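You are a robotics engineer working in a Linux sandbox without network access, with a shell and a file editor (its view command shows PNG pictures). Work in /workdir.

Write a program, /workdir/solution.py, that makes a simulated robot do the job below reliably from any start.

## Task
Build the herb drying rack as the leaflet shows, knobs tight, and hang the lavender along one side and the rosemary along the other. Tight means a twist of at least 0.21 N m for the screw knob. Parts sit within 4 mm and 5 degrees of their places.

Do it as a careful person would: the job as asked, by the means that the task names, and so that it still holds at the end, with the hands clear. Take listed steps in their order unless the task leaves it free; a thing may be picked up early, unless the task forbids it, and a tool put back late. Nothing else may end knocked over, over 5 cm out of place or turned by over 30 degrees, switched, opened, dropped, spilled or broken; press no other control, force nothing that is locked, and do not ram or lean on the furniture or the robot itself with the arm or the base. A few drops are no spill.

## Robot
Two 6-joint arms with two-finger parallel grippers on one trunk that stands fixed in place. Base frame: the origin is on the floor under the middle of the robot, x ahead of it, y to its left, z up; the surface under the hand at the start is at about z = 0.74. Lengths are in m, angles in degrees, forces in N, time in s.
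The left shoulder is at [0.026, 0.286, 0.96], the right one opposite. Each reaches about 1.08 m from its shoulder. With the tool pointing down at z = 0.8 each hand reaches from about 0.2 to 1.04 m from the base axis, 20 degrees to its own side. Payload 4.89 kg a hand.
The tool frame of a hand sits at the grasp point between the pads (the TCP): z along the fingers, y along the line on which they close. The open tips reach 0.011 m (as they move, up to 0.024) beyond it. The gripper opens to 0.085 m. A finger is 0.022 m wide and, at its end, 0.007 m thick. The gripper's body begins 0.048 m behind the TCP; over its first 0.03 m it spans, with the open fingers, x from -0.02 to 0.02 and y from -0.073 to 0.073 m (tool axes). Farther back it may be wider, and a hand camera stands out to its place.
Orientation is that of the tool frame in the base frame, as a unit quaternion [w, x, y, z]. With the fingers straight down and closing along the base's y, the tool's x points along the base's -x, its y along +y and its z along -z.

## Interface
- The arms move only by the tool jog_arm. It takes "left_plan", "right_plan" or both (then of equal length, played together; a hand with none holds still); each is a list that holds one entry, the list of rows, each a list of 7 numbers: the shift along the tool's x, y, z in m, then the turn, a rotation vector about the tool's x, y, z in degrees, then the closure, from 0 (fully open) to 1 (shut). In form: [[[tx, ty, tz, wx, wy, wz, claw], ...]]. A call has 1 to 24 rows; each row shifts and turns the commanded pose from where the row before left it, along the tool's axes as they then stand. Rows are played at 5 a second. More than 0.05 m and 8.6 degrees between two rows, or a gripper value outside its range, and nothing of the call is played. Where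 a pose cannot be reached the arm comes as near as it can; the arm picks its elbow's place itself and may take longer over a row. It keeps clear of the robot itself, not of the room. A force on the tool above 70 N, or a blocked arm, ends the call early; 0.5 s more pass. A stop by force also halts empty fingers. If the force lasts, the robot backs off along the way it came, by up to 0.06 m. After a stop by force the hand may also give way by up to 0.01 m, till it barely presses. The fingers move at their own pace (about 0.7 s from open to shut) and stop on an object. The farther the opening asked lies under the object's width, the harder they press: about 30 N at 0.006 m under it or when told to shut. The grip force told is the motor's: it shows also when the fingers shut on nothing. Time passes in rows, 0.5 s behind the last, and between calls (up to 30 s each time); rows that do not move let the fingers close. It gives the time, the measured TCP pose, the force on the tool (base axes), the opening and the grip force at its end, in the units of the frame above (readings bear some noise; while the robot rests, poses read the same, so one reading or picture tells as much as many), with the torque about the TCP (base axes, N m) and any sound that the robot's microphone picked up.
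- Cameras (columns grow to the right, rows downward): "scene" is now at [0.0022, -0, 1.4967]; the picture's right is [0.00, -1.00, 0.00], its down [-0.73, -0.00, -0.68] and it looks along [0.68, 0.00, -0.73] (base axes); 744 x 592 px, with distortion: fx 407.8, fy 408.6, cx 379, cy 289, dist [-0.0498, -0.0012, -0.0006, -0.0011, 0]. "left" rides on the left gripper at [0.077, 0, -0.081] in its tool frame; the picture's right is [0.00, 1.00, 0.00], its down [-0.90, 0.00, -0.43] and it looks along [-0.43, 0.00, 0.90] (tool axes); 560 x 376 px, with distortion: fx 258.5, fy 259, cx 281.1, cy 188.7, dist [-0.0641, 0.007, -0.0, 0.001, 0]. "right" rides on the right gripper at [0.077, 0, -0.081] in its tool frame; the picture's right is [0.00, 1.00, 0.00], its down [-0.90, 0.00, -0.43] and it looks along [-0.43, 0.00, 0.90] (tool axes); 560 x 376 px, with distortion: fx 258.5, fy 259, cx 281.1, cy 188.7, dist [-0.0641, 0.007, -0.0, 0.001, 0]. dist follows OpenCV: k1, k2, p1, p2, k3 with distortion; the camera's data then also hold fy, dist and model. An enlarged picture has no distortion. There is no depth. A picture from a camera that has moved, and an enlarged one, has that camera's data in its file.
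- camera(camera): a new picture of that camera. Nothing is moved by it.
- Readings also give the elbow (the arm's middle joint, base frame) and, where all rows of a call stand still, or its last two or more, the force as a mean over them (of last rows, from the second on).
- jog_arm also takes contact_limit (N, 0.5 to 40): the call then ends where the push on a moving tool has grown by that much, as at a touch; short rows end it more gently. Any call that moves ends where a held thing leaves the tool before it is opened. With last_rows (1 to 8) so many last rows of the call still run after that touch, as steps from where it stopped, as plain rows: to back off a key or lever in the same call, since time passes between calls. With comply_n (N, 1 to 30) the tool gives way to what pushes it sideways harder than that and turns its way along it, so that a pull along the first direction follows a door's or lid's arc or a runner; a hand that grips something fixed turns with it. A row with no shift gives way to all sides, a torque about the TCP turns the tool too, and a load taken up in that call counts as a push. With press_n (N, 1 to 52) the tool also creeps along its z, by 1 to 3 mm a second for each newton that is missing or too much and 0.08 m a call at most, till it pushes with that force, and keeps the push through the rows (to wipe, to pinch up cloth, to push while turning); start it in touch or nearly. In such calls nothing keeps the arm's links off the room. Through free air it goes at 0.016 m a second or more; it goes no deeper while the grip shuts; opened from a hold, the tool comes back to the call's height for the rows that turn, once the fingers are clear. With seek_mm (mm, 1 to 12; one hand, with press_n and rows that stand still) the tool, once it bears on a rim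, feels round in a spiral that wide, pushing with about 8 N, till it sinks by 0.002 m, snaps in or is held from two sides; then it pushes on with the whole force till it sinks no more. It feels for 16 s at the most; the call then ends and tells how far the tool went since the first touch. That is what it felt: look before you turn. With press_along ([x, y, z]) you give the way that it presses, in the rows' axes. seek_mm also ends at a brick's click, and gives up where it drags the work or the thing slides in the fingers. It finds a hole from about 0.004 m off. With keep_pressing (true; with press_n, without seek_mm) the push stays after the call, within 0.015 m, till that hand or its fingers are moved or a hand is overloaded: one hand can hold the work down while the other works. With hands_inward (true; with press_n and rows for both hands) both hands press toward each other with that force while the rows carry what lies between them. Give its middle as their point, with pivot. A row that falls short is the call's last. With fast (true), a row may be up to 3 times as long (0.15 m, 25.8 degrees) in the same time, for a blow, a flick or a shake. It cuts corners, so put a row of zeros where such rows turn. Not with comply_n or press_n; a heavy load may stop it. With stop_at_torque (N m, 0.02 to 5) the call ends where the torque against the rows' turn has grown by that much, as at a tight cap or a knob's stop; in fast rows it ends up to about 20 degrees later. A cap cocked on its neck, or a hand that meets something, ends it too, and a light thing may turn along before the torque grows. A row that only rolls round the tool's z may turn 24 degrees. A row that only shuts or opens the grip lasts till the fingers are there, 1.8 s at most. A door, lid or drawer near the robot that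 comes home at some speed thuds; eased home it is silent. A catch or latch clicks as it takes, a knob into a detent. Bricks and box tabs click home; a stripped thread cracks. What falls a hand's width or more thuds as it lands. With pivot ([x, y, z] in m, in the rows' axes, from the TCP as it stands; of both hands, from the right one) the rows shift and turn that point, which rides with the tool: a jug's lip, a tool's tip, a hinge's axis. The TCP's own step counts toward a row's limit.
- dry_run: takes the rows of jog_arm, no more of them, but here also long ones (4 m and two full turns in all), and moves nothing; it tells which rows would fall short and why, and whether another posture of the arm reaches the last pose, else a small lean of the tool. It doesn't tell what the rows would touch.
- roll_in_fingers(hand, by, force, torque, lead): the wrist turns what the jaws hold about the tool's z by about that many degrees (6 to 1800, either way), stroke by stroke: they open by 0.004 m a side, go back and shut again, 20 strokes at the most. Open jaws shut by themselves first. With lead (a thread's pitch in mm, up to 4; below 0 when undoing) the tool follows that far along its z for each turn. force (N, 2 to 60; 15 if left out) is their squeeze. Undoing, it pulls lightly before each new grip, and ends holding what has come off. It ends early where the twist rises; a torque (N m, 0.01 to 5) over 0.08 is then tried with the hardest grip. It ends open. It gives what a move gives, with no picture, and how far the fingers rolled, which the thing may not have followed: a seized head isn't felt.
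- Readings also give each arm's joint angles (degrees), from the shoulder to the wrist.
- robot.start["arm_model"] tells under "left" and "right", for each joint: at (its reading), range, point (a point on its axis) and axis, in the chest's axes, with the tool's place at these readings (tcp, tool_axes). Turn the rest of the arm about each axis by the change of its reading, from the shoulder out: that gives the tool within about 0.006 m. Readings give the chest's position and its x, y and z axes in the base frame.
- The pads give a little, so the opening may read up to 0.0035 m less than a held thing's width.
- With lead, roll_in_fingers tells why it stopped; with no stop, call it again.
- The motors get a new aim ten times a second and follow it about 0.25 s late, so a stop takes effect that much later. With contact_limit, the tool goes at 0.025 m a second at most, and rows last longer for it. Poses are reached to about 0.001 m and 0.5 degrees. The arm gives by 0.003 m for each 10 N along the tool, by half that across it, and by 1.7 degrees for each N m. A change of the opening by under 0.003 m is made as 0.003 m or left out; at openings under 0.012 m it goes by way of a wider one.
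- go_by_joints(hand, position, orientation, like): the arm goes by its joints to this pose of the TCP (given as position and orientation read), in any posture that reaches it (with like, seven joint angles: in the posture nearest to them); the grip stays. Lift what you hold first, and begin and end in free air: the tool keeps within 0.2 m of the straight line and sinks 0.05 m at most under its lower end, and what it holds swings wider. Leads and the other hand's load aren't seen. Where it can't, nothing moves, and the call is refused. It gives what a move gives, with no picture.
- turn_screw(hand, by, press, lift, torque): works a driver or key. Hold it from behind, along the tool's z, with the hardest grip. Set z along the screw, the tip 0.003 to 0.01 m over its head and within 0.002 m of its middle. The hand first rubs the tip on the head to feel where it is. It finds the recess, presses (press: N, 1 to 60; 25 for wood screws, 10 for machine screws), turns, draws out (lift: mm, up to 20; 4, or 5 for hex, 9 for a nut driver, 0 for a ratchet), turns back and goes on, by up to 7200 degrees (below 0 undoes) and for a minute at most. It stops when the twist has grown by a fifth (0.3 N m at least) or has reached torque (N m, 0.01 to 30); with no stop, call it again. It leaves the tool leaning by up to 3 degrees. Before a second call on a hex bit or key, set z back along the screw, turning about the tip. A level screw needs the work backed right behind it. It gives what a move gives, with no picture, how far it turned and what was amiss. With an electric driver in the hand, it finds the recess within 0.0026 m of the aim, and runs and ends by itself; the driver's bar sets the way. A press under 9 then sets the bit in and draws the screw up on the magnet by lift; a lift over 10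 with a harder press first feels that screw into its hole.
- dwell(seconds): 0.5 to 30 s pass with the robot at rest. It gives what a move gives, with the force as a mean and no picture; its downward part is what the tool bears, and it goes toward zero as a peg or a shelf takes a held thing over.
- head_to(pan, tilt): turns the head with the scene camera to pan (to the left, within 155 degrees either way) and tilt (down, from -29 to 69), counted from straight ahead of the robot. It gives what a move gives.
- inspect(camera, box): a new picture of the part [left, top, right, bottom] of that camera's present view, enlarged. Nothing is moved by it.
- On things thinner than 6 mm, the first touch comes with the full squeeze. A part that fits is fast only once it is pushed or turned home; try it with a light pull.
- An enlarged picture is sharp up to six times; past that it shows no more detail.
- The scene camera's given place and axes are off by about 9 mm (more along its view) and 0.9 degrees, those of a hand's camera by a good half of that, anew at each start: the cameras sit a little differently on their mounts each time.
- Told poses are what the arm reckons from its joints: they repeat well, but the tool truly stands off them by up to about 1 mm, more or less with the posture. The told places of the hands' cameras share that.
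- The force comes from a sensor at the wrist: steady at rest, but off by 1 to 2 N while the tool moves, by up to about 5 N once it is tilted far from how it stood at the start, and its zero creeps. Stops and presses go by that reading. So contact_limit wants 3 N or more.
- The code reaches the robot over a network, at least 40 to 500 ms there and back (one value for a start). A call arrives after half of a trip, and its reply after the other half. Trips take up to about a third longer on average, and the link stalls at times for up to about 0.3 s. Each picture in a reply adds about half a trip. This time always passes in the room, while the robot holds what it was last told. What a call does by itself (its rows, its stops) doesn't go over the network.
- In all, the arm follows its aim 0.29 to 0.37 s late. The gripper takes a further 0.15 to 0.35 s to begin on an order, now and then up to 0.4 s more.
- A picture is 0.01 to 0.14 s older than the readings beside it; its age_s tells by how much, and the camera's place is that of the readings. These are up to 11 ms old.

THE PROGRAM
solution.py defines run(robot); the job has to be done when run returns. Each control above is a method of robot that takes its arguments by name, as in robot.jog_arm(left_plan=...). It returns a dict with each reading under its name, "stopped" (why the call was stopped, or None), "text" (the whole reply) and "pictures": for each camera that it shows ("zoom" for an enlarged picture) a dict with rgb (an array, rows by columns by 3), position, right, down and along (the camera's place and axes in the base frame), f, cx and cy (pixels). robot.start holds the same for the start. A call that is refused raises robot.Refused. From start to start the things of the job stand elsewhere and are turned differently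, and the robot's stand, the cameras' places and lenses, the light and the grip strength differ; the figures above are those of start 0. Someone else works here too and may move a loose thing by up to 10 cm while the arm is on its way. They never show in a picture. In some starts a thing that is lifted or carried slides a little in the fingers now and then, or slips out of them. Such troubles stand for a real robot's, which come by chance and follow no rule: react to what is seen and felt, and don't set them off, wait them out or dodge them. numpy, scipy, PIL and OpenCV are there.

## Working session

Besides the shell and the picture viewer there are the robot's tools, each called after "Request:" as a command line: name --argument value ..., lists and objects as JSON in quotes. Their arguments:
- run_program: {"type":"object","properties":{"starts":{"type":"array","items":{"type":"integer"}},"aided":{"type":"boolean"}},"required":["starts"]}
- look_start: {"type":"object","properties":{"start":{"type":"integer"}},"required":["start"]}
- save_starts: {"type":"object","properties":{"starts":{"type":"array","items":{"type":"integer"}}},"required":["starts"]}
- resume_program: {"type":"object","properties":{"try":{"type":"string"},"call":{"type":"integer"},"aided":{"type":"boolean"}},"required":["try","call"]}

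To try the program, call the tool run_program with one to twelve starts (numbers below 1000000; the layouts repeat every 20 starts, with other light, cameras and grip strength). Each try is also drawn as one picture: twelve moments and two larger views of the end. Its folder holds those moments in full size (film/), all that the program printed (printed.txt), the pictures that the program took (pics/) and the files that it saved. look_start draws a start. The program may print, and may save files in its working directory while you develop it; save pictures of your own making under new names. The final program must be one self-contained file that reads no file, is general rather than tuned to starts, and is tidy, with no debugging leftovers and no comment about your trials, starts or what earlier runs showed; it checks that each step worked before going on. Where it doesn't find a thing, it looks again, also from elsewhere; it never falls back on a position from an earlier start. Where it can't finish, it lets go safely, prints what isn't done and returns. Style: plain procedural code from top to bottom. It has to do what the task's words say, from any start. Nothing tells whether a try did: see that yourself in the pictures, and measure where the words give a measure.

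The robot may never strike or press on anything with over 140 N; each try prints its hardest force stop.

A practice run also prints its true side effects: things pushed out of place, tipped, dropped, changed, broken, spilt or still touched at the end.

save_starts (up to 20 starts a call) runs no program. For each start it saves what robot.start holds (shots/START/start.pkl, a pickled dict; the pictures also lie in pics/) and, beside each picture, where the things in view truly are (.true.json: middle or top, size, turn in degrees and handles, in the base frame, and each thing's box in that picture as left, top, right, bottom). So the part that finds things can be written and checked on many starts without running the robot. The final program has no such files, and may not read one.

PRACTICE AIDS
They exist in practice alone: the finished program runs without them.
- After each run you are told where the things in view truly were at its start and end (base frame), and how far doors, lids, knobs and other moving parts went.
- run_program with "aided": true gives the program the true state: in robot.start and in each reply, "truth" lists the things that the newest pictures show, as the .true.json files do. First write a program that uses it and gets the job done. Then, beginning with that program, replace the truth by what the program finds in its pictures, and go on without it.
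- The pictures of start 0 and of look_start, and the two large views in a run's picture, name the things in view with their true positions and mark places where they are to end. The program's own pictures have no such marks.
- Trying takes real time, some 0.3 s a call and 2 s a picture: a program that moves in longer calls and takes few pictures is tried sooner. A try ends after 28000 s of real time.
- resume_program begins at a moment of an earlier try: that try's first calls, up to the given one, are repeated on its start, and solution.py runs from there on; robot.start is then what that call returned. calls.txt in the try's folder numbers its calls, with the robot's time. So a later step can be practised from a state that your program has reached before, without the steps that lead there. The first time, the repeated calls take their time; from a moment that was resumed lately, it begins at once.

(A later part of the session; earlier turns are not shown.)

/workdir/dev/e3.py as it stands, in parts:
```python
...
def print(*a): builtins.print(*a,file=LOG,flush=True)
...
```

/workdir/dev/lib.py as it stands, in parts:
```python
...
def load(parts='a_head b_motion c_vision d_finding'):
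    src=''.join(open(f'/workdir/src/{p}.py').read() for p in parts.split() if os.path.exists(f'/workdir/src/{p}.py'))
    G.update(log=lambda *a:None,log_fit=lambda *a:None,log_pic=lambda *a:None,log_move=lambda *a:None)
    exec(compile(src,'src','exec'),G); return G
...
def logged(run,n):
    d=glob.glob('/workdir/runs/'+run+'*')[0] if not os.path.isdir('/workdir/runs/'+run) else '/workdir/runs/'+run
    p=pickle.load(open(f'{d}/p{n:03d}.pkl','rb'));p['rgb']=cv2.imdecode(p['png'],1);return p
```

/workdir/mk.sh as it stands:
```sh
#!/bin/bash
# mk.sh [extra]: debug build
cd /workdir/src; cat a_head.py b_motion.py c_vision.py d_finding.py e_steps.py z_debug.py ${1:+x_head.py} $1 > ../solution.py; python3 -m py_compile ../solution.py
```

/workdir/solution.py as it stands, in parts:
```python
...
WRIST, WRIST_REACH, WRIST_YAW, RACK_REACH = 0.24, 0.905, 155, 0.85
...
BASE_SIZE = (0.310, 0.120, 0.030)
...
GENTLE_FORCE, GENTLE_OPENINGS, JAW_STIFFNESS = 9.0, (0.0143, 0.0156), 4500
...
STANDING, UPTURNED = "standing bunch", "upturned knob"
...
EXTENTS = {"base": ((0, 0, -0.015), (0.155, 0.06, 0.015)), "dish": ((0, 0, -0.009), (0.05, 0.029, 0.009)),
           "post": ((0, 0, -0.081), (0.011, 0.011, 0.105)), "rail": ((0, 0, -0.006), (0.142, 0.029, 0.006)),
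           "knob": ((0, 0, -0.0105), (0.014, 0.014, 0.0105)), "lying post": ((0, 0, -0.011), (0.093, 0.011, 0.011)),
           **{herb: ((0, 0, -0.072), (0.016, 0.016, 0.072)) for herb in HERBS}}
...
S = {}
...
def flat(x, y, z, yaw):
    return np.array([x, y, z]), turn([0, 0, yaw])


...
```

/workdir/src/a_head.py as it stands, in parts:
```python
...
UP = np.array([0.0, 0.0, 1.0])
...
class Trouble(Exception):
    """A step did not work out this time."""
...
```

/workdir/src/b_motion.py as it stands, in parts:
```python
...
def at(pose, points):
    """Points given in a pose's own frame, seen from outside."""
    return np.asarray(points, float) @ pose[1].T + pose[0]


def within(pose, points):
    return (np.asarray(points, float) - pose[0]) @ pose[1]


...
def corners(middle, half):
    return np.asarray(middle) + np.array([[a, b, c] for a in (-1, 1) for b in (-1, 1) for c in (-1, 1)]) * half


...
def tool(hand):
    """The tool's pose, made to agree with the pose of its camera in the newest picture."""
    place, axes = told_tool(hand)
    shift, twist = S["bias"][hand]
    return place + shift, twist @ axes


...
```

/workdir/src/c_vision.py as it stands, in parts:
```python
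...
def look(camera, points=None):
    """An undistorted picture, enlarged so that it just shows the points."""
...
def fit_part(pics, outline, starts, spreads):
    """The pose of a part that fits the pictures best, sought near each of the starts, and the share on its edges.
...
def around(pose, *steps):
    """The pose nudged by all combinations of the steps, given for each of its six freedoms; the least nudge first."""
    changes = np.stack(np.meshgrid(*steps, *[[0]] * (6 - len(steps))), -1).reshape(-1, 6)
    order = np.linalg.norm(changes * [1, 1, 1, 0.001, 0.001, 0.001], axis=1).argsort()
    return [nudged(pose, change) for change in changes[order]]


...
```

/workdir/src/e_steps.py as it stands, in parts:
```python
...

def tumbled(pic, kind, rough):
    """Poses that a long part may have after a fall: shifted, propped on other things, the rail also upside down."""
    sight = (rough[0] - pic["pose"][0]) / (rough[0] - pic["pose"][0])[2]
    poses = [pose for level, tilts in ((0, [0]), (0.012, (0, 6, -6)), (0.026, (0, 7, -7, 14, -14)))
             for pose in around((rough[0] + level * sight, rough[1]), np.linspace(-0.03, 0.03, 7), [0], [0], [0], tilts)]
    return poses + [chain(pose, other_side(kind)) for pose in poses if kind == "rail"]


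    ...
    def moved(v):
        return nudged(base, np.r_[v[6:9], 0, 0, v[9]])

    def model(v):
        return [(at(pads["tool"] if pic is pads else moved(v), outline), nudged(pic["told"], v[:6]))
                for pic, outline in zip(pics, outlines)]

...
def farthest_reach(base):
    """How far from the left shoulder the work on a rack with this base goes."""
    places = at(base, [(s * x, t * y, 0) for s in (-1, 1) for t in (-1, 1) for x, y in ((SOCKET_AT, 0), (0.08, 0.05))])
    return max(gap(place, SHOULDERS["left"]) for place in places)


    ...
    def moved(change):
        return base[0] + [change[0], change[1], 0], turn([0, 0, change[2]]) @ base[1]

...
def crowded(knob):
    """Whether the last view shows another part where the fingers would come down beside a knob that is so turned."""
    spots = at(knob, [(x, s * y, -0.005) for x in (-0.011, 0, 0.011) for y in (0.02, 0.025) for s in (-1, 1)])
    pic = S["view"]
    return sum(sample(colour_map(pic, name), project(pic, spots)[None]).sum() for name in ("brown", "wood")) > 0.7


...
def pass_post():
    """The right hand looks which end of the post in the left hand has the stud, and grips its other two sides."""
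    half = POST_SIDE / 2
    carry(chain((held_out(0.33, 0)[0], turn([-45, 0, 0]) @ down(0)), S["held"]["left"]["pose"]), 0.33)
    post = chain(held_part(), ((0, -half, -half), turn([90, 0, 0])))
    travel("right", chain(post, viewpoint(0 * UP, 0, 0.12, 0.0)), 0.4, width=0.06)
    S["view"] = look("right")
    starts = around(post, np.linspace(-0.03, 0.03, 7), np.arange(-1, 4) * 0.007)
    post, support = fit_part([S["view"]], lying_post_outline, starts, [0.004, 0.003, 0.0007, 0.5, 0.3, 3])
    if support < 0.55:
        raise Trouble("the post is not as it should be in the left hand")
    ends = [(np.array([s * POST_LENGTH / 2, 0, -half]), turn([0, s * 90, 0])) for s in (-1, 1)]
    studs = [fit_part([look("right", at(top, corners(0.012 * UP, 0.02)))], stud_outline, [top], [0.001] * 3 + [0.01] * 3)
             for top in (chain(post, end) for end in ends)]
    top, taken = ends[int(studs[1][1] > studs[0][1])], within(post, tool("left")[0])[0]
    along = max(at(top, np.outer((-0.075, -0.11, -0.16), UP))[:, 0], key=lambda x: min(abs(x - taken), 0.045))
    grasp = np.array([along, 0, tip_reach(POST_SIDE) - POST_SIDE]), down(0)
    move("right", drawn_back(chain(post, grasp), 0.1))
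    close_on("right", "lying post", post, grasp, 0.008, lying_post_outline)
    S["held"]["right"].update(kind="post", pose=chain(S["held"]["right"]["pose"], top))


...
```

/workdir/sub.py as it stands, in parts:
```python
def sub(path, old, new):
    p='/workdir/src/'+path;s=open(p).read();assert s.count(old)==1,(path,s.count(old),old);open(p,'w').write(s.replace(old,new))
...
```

```bash
cd /workdir; cat src/z_debug.py src/x_head.py src/x_exp.py; ls runs | tail -20; ls dev
```

```text
import pickle, os, time
LOG = open("log.txt", "w")
np.set_printoptions(suppress=True, linewidth=200)
def log(*a):
    print(*a, file=LOG, flush=True)
def log_move(hand, options):
    r = S["reply"]; p, R = tool(hand)
    extra = [l[:110] for l in r["text"].split("\n") if not l.startswith(("left_", "right_", "time", "chest", "head", "left joints", "right joints"))]
    log(f"  t={r['time']:.0f} {hand[0]} p={(p * 1e3).round(1)} z={np.degrees(R[:2, 2]).round(1)} yaw={yaw_of(R):.1f} F={r[hand + '_wrist_force']} T={np.round(r[hand + '_wrist_torque'], 2)} w={r[hand + '_grip_width'] * 1e3:.1f} g={r[hand + '_gripper_force']:.0f}", options or "", extra or "")
def log_pic(pic):
    S["n"] = S.get("n", 0) + 1; pic["n"] = S["n"]
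    d = {k: v for k, v in pic.items() if k != "rgb"}
    d["png"] = cv2.imencode(".png", pic["rgb"])[1]; d["table"] = S.get("table")
    pickle.dump(d, open(f"p{S['n']:03d}.pkl", "wb")); log(f"pic {S['n']} {pic['camera']} f={pic['f']:.0f}")
def log_fit(pics, uvs, good, seen):
    k = 0; out = []
    for pic, uv in zip(pics, uvs):
        out.append((pic["n"], uv[:, 0].astype(np.float32), good[k:k + len(uv)], seen[k:k + len(uv)])); k += len(uv)
    with open("fits.pkl", "ab") as f: pickle.dump(out, f)
def save_state(tag):
    pickle.dump({k: v for k, v in S.items() if k not in ("robot",)}, open(f"state_{tag}.pkl", "wb"))
    log(f"STATE {tag} t={S['reply']['time']}")

def log_truth(reply):
    old = S.get("truth") or []
    t = reply.get("truth") or []
    if isinstance(t, dict): t = t.get("things", [])
    S["truth"] = t
    with open("truth.pkl", "ab") as f: pickle.dump((S.get("n", 0) + 1, S["reply"]["time"], t), f)
KIND = {"base": "base", "dish": "dish", "post": "post", "held": "post", "stud": "post", "rail": "rail", "outline": "rail", "knob": "knob", "collar": "lavender", "bunch": "lavender", "lying": "post"}
def log_job(pics, outline, starts, spreads, part, support, merit):
    name = outline.__name__; kind = KIND[name.replace("lying_", "").replace("fallen_", "").split("_")[0]]; extra = ""
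    side = outline.__closure__[0].cell_contents if outline.__closure__ else None
    things = [t for t in S.get("truth") or [] if ("bunch" if kind == "lavender" else kind) in t["name"] and "centre" in t]
    middle = at(part, EXTENTS[kind][0]); true = None
    if things:
        true = min(things, key=lambda t: np.linalg.norm(middle - t["centre"]))
        extra = f"err={(1e3 * (middle - true['centre'])).round(1)} tilt={true.get('tilt')}"
    with open("jobs.pkl", "ab") as f: pickle.dump(dict(pics=[p["n"] for p in pics], poses=[p["pose"] for p in pics], held=[p.get("held") is not None for p in pics], name=name, side=side, starts=starts, spreads=spreads, part=part, support=support, merit=merit, true=true, placed=dict(S["placed"]), kind=kind), f)
    log(f"FIT {[p['n'] for p in pics]} {name} sup={support:.2f} m={merit:.0f} at={(part[0] * 1e3).round(1)} yaw={yaw_of(part[1]):.1f} d={(1e3 * within(starts[0], part[0])).round(1)} {turn_between(starts[0][1], part[1]).round(1)} {extra}")

def restore(robot, run, tag):
    S.update(pickle.load(open(f"/workdir/runs/{run}/state_{tag}.pkl", "rb")))
    S.update(robot=robot, reply=robot.start, n=0); S["seen"] = {**{k: [] for k in [*EXTENTS, STANDING]}, **S["seen"]}
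    for k, v in dict(spare=None, knocks=0, home=None, dropped=False).items(): S.setdefault(k, v)
def auto_restore(robot, tag):
    """Finds the saved state that goes with this resumed moment."""
    import glob
    for f in sorted(glob.glob(f"/workdir/runs/*/state_{tag}.pkl"), reverse=True):
        st = pickle.load(open(f, "rb"))
        if abs(st["reply"]["time"] - robot.start["time"]) < 0.6 and np.allclose(st["reply"]["left_position"], robot.start["left_position"], atol=0.0015):
            return restore(robot, f.split("/")[-2], tag)
    raise SystemExit("no state")
DICE = np.random.default_rng(int(time.time()))
def drop_on_way(goal, height, share):
    """Goes toward the goal and lets the part fall at this share of the way."""
    z = S["table"] + height; goal = holder_of(goal)
    poses = [at_height(pose, z) for pose in (S["aim"]["left"], goal) if pose[0][2] < z - 0.002]
    rows = rows_through("left", [leaned("left", pose) for pose in poses + [goal]], 0.045)[:24]
    row = max(0, int(share * len(rows)) - 2); rows = rows[:row + 4]
    wide = 1 - (WIDTHS[S["held"]["left"]["kind"]] + 0.006) / OPEN
    S["reply"] = S["robot"].jog_arm(left_plan=[[[float(v) for v in r] + [S["claw"]["left"] if k < row else wide] for k, r in enumerate(rows)]])
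    S["aim"]["left"] = tool("left"); S["claw"]["left"] = wide
    S["reply"] = S["robot"].dwell(seconds=1.0)
def where(name):
    aim = S["aim"]["left"]; park("left"); look("scene"); move("left", at_height(aim, max(aim[0][2], S["table"] + 0.3)), aim)
    return [((1e3 * within(S["base"], t["centre"])).round().astype(int).tolist(), round(fold(t["yaw"] - yaw_of(S["base"][1]), 180)), t["tilt"]) for t in S["truth"] if "centre" in t and name in t["name"]]
DROPS = []
real_carry = carry
def carry(goal, height):
    import inspect as _i
    if DROPS and _i.stack()[1].function.startswith(("set_", "hang")):
        share = DROPS.pop(0); drop_on_way(goal, height, share); kind = S["held"]["left"]["kind"]
        print(f"drop {share:.2f}", where("bunch" if kind in HERBS else kind)); log("DROPPED")
        raise Trouble("dropped")
    real_carry(goal, height)
def topple(tries=6):
    """Drops the part again and again till it no longer stands."""
    global carry
    state = {"left": tries}
    def carry(goal, height):
        import inspect as _i
        if state["left"] and _i.stack()[1].function.startswith(("set_", "hang")):
            share = DICE.uniform(0.3, 1); drop_on_way(goal, height, share); kind = S["held"]["left"]["kind"]
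            things = [t for t in where("bunch" if kind in HERBS else kind) if t[2] > 20]; state["left"] = 0 if things else state["left"] - 1
            print(f"drop {share:.2f}", things); log("DROPPED")
            raise Trouble("dropped")
        real_carry(goal, height)

def run(robot):
    auto_restore(robot, "dish")
    ends = sorted((-1, 1), key=lambda side: -gap(at(S["base"], (side * SOCKET_AT, 0, 0)), SHOULDERS["left"]))
    try:
        for side in ends:
            if side == ends[1]: topple(4)
            install("post", side); print("ok")
    except (Trouble, Missing) as why:
        print("failed", why)
    finish()
033_start75
033_start76
033_start77
033_start78
033_start79
034_start79
035_start55
036_start58
037_start68
038_start74
039_start55
040_start58
041_start68
042_start74
043_start74
044_start55
045_start74
046_start73
047_start77
048_start55
bench.py
cal.pkl
callof.py
cls.py
e1.py
e2.py
e3.py
kin.py
last.sh
lg.sh
lib.py
m1.py
m2.py
m3.py
m4.py
m5.py
m6.py
mlib.py
names.py
ov.py
pm.py
t1.py
t10.py
t11.py
t12.py
t13.py
t14.py
t15.py
t16.py
t17.py
t18.py
t19.py
t2.py
t20.py
t21.py
t22.py
t23.py
t24.py
t25.py
t26.py
t3.py
t30.py
t31.py
t32.py
t33.py
t4.py
t5.py
t6.py
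t7.py
t8.py
t9.py
v0.py
```

```bash
cd /workdir; grep -n "pic 3[4-9]\|FIT \[3[4-9]" runs/048_start55/log.txt; cat dev/ov.py; python3 dev/ov.py /workdir/runs/048_start55 2 35 36 37 38
```

```text
161:pic 34 left f=231
167:pic 35 right f=231
168:FIT [35] lying_post_outline sup=0.70 m=7 at=[ 569.8 -221.  1065.2] yaw=-0.0 d=[-5.1  0.2 -0.3] [0.  0.  0.3] err=[  7.1  48.2 -49.2] tilt=90
169:pic 36 right f=1099
170:FIT [36] stud_outline sup=0.36 m=-3 at=[ 476.8 -212.7 1057.2] yaw=-0.0 d=[-0.2  0.3  0. ] [-0. -0.  0.] err=[-5.2 -0.9  0.4] tilt=90
171:pic 37 right f=1514
172:FIT [37] stud_outline sup=0.09 m=-8 at=[ 662.8 -213.8 1057.3] yaw=-0.0 d=[-0.  -0.5  0. ] [ 0. -0.  0.] err=[18.8 -1.6  0.1] tilt=90
175:pic 38 right f=231
176:FIT [35, 38] lying_post_outline sup=0.70 m=8 at=[ 571.1 -219.9 1063.9] yaw=-0.0 d=[ 1.2 -0.1 -1.6] [ 0.  -0.5 -0. ] err=[ 10.   49.3 -50.4] tilt=90
183:pic 39 left f=280
184:FIT [39] post_outline sup=0.86 m=15 at=[ 638.4 -100.7 1171.3] yaw=0.5 d=[ 0.1 -2.4 -0.1] [ 0.7 -1.   0.4] err=[0.9 1.7 1.4] tilt=44
187:FIT [39, 40] post_outline sup=0.86 m=13 at=[ 638.7 -100.8 1171.2] yaw=0.4 d=[ 0.2  0.  -0.2] [-0.1  0.  -0.1] err=[1.  1.5 1.3] tilt=44
"""ov.py run cols n1 n2 ... : montage of pictures with their fits"""
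import sys,pickle,cv2,numpy as np,glob,os
d=glob.glob('/workdir/runs/'+sys.argv[1]+'*')[0] if not os.path.isdir(sys.argv[1]) else sys.argv[1];cols=int(sys.argv[2]);fits={}
if os.path.exists(d+'/fits.pkl'):
  with open(d+'/fits.pkl','rb') as f:
    while True:
        try:
            for n,uv,g,s in pickle.load(f): fits.setdefault(n,[]).append((uv,g,s))
        except EOFError: break
ims=[]
for a in sys.argv[3:]:
    n=int(a.rstrip('r'));p=pickle.load(open(f'{d}/p{n:03d}.pkl','rb'));im=cv2.imdecode(p['png'],1)[...,::-1].copy()
    for uv,g,s in ([] if a.endswith('r') else fits.get(n,[])[-3:]):
        for q,a1,b in zip(uv,g,s):
            if np.abs(q).max()<3000: cv2.circle(im,(int(q[0]*16),int(q[1]*16)),16,(0,255,0) if a1 else (0,0,255) if b else (255,160,0),-1,cv2.LINE_AA,4)
    if im.shape[1]!=560: im=cv2.resize(im,(473,376),interpolation=cv2.INTER_AREA);im=np.pad(im,((0,0),(0,87),(0,0)))
    im=cv2.resize(im,(560,376));cv2.putText(im,str(n),(3,14),0,.5,(0,255,255),1);ims.append(im)
while len(ims)%cols: ims.append(0*ims[0])
cv2.imwrite('/tmp/a.png',np.vstack([np.hstack(ims[i:i+cols]) for i in range(0,len(ims),cols)]))
```

View /tmp/a.png

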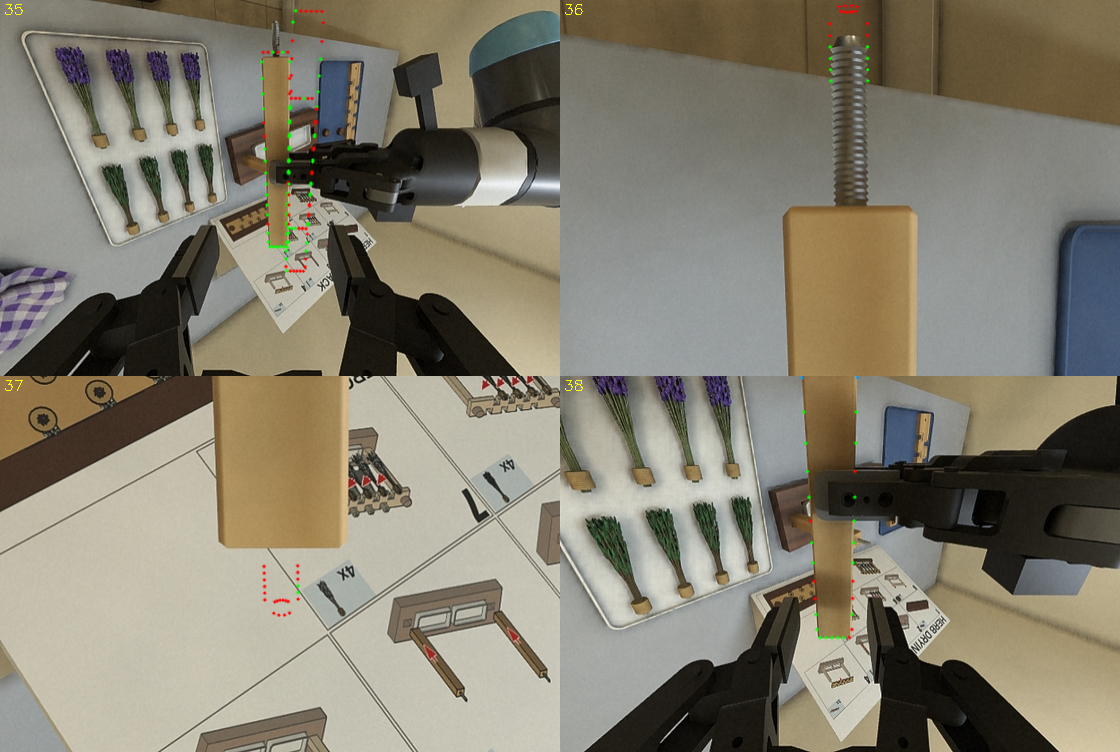

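```bash
cd /workdir; cat sub.py; cat dev/lib.py | head -60; cat dev/names.py
```

```text
def sub(path, old, new):
    p='/workdir/src/'+path;s=open(p).read();assert s.count(old)==1,(path,s.count(old),old);open(p,'w').write(s.replace(old,new))
def subdef(path, name, new):
    p='/workdir/src/'+path;s=open(p).read();i=s.index(f'\ndef {name}(')+1;j=s.find('\n\n\n',i);j=len(s) if j<0 else j
    open(p,'w').write(s[:i]+new.strip('\n')+s[j:] if new.strip() else s[:i]+s[j+3:])
import pickle,json,cv2,numpy as np,glob,sys,os
G={}
def load(parts='a_head b_motion c_vision d_finding'):
    src=''.join(open(f'/workdir/src/{p}.py').read() for p in parts.split() if os.path.exists(f'/workdir/src/{p}.py'))
    G.update(log=lambda *a:None,log_fit=lambda *a:None,log_pic=lambda *a:None,log_move=lambda *a:None)
    exec(compile(src,'src','exec'),G); return G
def shot(s,cam):
    st=pickle.load(open(f'/workdir/shots/{s}/start.pkl','rb'));p=st['pictures'][cam]
    K=np.array([[p['f'],0,p['cx']],[0,p.get('fy',p['f']),p['cy']],[0,0,1]]);K2=K.copy();K2[1,1]=p['f']
    rgb=cv2.undistort(p['rgb'],K,np.array(p['dist']),None,K2)
    pose=(np.array(p['position']),np.array([p['right'],p['down'],p['along']]).T)
    return dict(camera=cam,told=pose,pose=pose,rgb=rgb,f=p['f'],middle=np.array([p['cx'],p['cy']])),json.load(open(f'/workdir/shots/{s}/pics/000_{cam}.true.json'))['things']
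def logged(run,n):
    d=glob.glob('/workdir/runs/'+run+'*')[0] if not os.path.isdir('/workdir/runs/'+run) else '/workdir/runs/'+run
    p=pickle.load(open(f'{d}/p{n:03d}.pkl','rb'));p['rgb']=cv2.imdecode(p['png'],1);return p
import ast,builtins,sys,symtable
src=open(sys.argv[1] if len(sys.argv)>1 else '/workdir/solution.py').read()
top=symtable.symtable(src,'s','exec');defined={s.get_name() for s in top.get_symbols() if s.is_assigned() or s.is_imported() or s.is_namespace()}|set(dir(builtins))
used=set()
def walk(t):
    for s in t.get_symbols():
        if s.is_referenced() and (s.is_global() or t is top):
            used.add(s.get_name())
            if s.get_name() not in defined: print('undefined',s.get_name(),'in',t.get_name())
    for c in t.get_children(): walk(c)
walk(top)
print('unused',sorted(defined-set(dir(builtins))-used));print('long',[i+1 for i,l in enumerate(src.split('\n')) if len(l)>120 and '#DBG' not in l][:30])
```

```bash
cd /workdir; cat > dev/t34.py <<'E'
from lib import *
G=load('a_head b_motion c_vision d_finding e_steps');G['log_job']=lambda *a:None
globals().update(G)
jobs=[]
with open('/workdir/runs/048_start55/jobs.pkl','rb') as f:
    while True:
        try: jobs.append(pickle.load(f))
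        except EOFError: break
for j in jobs:
    if j['name']=='stud_outline' and j['pics'][0] in (36,37):
        p=logged('048_start55',j['pics'][0]);top=j['starts'][0]
        for sp in ([0.001]*3+[0.01]*3,[0.0015,0.0015,0.002]+[0.01]*3):
            part,s=fit_part([p],stud_outline,around(top,[0],[0],np.linspace(-0.009,0.009,7)),sp)
            print(j['pics'],round(s,2),(1e3*within(top,part[0])).round(1))
E
cd dev; python3 t34.py
```

```text
[36] 0.95 [-0.2 -0.  -9.2]
[36] 1.0 [-0.5  0.1 -6.1]
[37] 0.41 [  1.4   0.  -10.7]
[37] 0.41 [  1.    0.  -11.1]
```

```bash
cd /workdir; python3 - <<'E'
from sub import *
sub('e_steps.py','''    studs = [fit_part([look("right", at(top, corners(0.012 * UP, 0.02)))], stud_outline, [top], [0.001] * 3 + [0.01] * 3)
             for top in (chain(post, end) for end in ends)]
    top, taken = ends[int(studs[1][1] > studs[0][1])], within(post, tool("left")[0])[0]
''','''    studs = [fit_part([look("right", at(top, corners(0.012 * UP, 0.025)))], stud_outline,
                      around(top, [0], [0], np.linspace(-0.009, 0.009, 7)), [0.0015, 0.0015, 0.002] + [0.01] * 3)[1]
             for top in (chain(post, end) for end in ends)]
    if abs(studs[0] - studs[1]) < 0.15:
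        raise Trouble("it is not plain which end of the post has the stud")
    top, taken = ends[np.argmax(studs)], within(post, tool("left")[0])[0]
''')
E
cat > final.sh <<'E'
#!/bin/bash
# final.sh: the build without logging
cd /workdir/src; cat a_head.py b_motion.py c_vision.py d_finding.py e_steps.py | grep -v '#DBG$' > ../solution.py; python3 -m py_compile ../solution.py; python3 ../dev/names.py
E
chmod +x final.sh; ./final.sh; awk 'length>120 {print FILENAME": "FNR": "$0}' solution.py; grep -n "^# ---" solution.py
```

```text
unused ['hang', 'inspect_bunch', 'run']
long [451, 866, 955, 1060, 1185, 1631]
solution.py: 451:         found, models = [], [model((numbers + step) * spreads) for step in np.r_[[0 * numbers], np.eye(len(numbers)) / 50]]
solution.py: 866:              for pose in around((rough[0] + level * sight, rough[1]), np.linspace(-0.03, 0.03, 7), [0], [0], [0], tilts)]
solution.py: 955:              gentle=np.mean(GENTLE_OPENINGS), aim={}, claw={}, held={}, placed={}, spare=None, home=None, knocks=0, dropped=False,
solution.py: 1060:         return np.hypot(*change[:2]) + abs(change[2]) / 300 + 5 * max(0, farthest_reach(moved(change)) - RACK_REACH + 0.02)
solution.py: 1185:         spins = sorted((0, 45, -45, 90, -90, 135, -135, 180), key=lambda spin: crowded(chain(face, flat(0, 0, 0, spin))))
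solution.py: 1631:                 floor = S["base"][0][2] if (np.abs(within(S["base"], lost[0])) < EXTENTS["base"][1])[:2].all() else S["table"]
83:# ---------------------------------------------------------------------------------------------------------- geometry
148:# ------------------------------------------------------------------------------------------------------------ motion
309:# ---------------------------------------------------------------------------------------------------------- pictures
382:# ------------------------------------------------------------------------------------------------------ edge fitting
505:# ---------------------------------------------------------------------------------------------- outlines of the parts
644:# ---------------------------------------------------------------------------------------------------- finding by colour
949:# ------------------------------------------------------------------------------------------------------- getting ready
1093:# ------------------------------------------------------------------------------------------------ taking and holding
1461:# ---------------------------------------------------------------------------------------------------------- the steps
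1621:# ------------------------------------------------------------------------------------------------------------- the job
```

```bash
cd /workdir; python3 - <<'E'
from sub import *
sub('c_vision.py','''        found, models = [], [model((numbers + step) * spreads) for step in np.r_[[0 * numbers], np.eye(len(numbers)) / 50]]
''','''        steps = np.r_[[0 * numbers], np.eye(len(numbers)) / 50]
        found, models = [], [model((numbers + step) * spreads) for step in steps]
''')
sub('e_steps.py','''    sight = (rough[0] - pic["pose"][0]) / (rough[0] - pic["pose"][0])[2]
    poses = [pose for level, tilts in ((0, [0]), (0.012, (0, 6, -6)), (0.026, (0, 7, -7, 14, -14)))
             for pose in around((rough[0] + level * sight, rough[1]), np.linspace(-0.03, 0.03, 7), [0], [0], [0], tilts)]
''','''    poses = [pose for level, tilts in ((0, [0]), (0.012, (0, 6, -6)), (0.026, (0, 7, -7, 14, -14)))
             for pose in around(nearer(pic, rough, level), np.linspace(-0.03, 0.03, 7), [0], [0], [0], tilts)]
''')
sub('e_steps.py','''def tumbled(''','''def nearer(pic, pose, rise):
    """The pose moved toward the camera till it lies that much higher."""
    sight = pose[0] - pic["pose"][0]
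    return pose[0] + rise * sight / sight[2], pose[1]


def tumbled(''')
sub('e_steps.py','''    sight = (rough[0] - pic["pose"][0]) / (rough[0] - pic["pose"][0])[2]
    starts = [(rough[0] + level * sight, rough[1]) for level in (0, 0.012, 0.026)]
''','''    starts = [nearer(pic, rough, level) for level in (0, 0.012, 0.026)]
''')
sub('e_steps.py','''             gentle=np.mean(GENTLE_OPENINGS), aim={}, claw={}, held={}, placed={}, spare=None, home=None, knocks=0, dropped=False,
             seen={kind: [] for kind in [*EXTENTS, STANDING]},
''','''             gentle=np.mean(GENTLE_OPENINGS), aim={}, claw={}, held={}, placed={}, spare=None, home=None,
             knocks=0, dropped=False, seen={kind: [] for kind in [*EXTENTS, STANDING]},
''')
sub('e_steps.py','''        return np.hypot(*change[:2]) + abs(change[2]) / 300 + 5 * max(0, farthest_reach(moved(change)) - RACK_REACH + 0.02)
''','''        beyond = max(0, farthest_reach(moved(change)) - RACK_REACH + 0.02)
        return np.hypot(*change[:2]) + abs(change[2]) / 300 + 5 * beyond
''')
sub('e_steps.py','''        spins = sorted((0, 45, -45, 90, -90, 135, -135, 180), key=lambda spin: crowded(chain(face, flat(0, 0, 0, spin))))
''','''        spins = sorted((0, 45, -45, 90, -90, 135, -135, 180),
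                       key=lambda spin: crowded(chain(face, flat(0, 0, 0, spin))))
''')
sub('e_steps.py','''                floor = S["base"][0][2] if (np.abs(within(S["base"], lost[0])) < EXTENTS["base"][1])[:2].all() else S["table"]
''','''                over_base = (np.abs(within(S["base"], lost[0])) < EXTENTS["base"][1])[:2].all()
                floor = S["table"] + BASE_SIZE[2] * over_base
''')
E
sed -i '1i\\' src/d_finding.py; sed -i '1i\\' src/d_finding.py; sed -i '1i\\' src/e_steps.py;  ./final.sh; sed -n 636,650p solution.py; grep -n -B4 "^def outline_of" solution.py; ./mk.sh
```

```text
unused ['hang', 'inspect_bunch', 'run']
long []

def bunch_outline(eye):
    """The collar and the neck."""
    away, end = np.degrees(np.arctan2(eye[1], eye[0])), -COLLAR_LENGTH
    strokes = [collar_outline(eye), ring(end * UP, COLLAR_RADIUS - 0.0003, 12, away - 75, away + 75),
               flanks(eye, NECK_RADIUS, end - 0.014, end - 0.03, 8)]
    if eye[2] < end:
        strokes += [ring(end * UP, COLLAR_RADIUS - 0.0003, 5, away + a, away + a + 45) for a in (100, 215)]
    return np.concatenate(strokes)


# ---------------------------------------------------------------------------------------------------- finding by colour

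def chroma(rgb):
    """Each pixel's tint as a complex number: how much redder, and how much bluer, than green it is."""
774-    return found
775-
776-
777-
778:def outline_of(kind):
```

```bash
cd /workdir; sed -i '1d' src/e_steps.py; ./mk.sh; grep -n -B3 "^def outline_of" solution.py; cp -r src /tmp/src_before_049
```

```text
779-    return found
780-
781-
782:def outline_of(kind):
```

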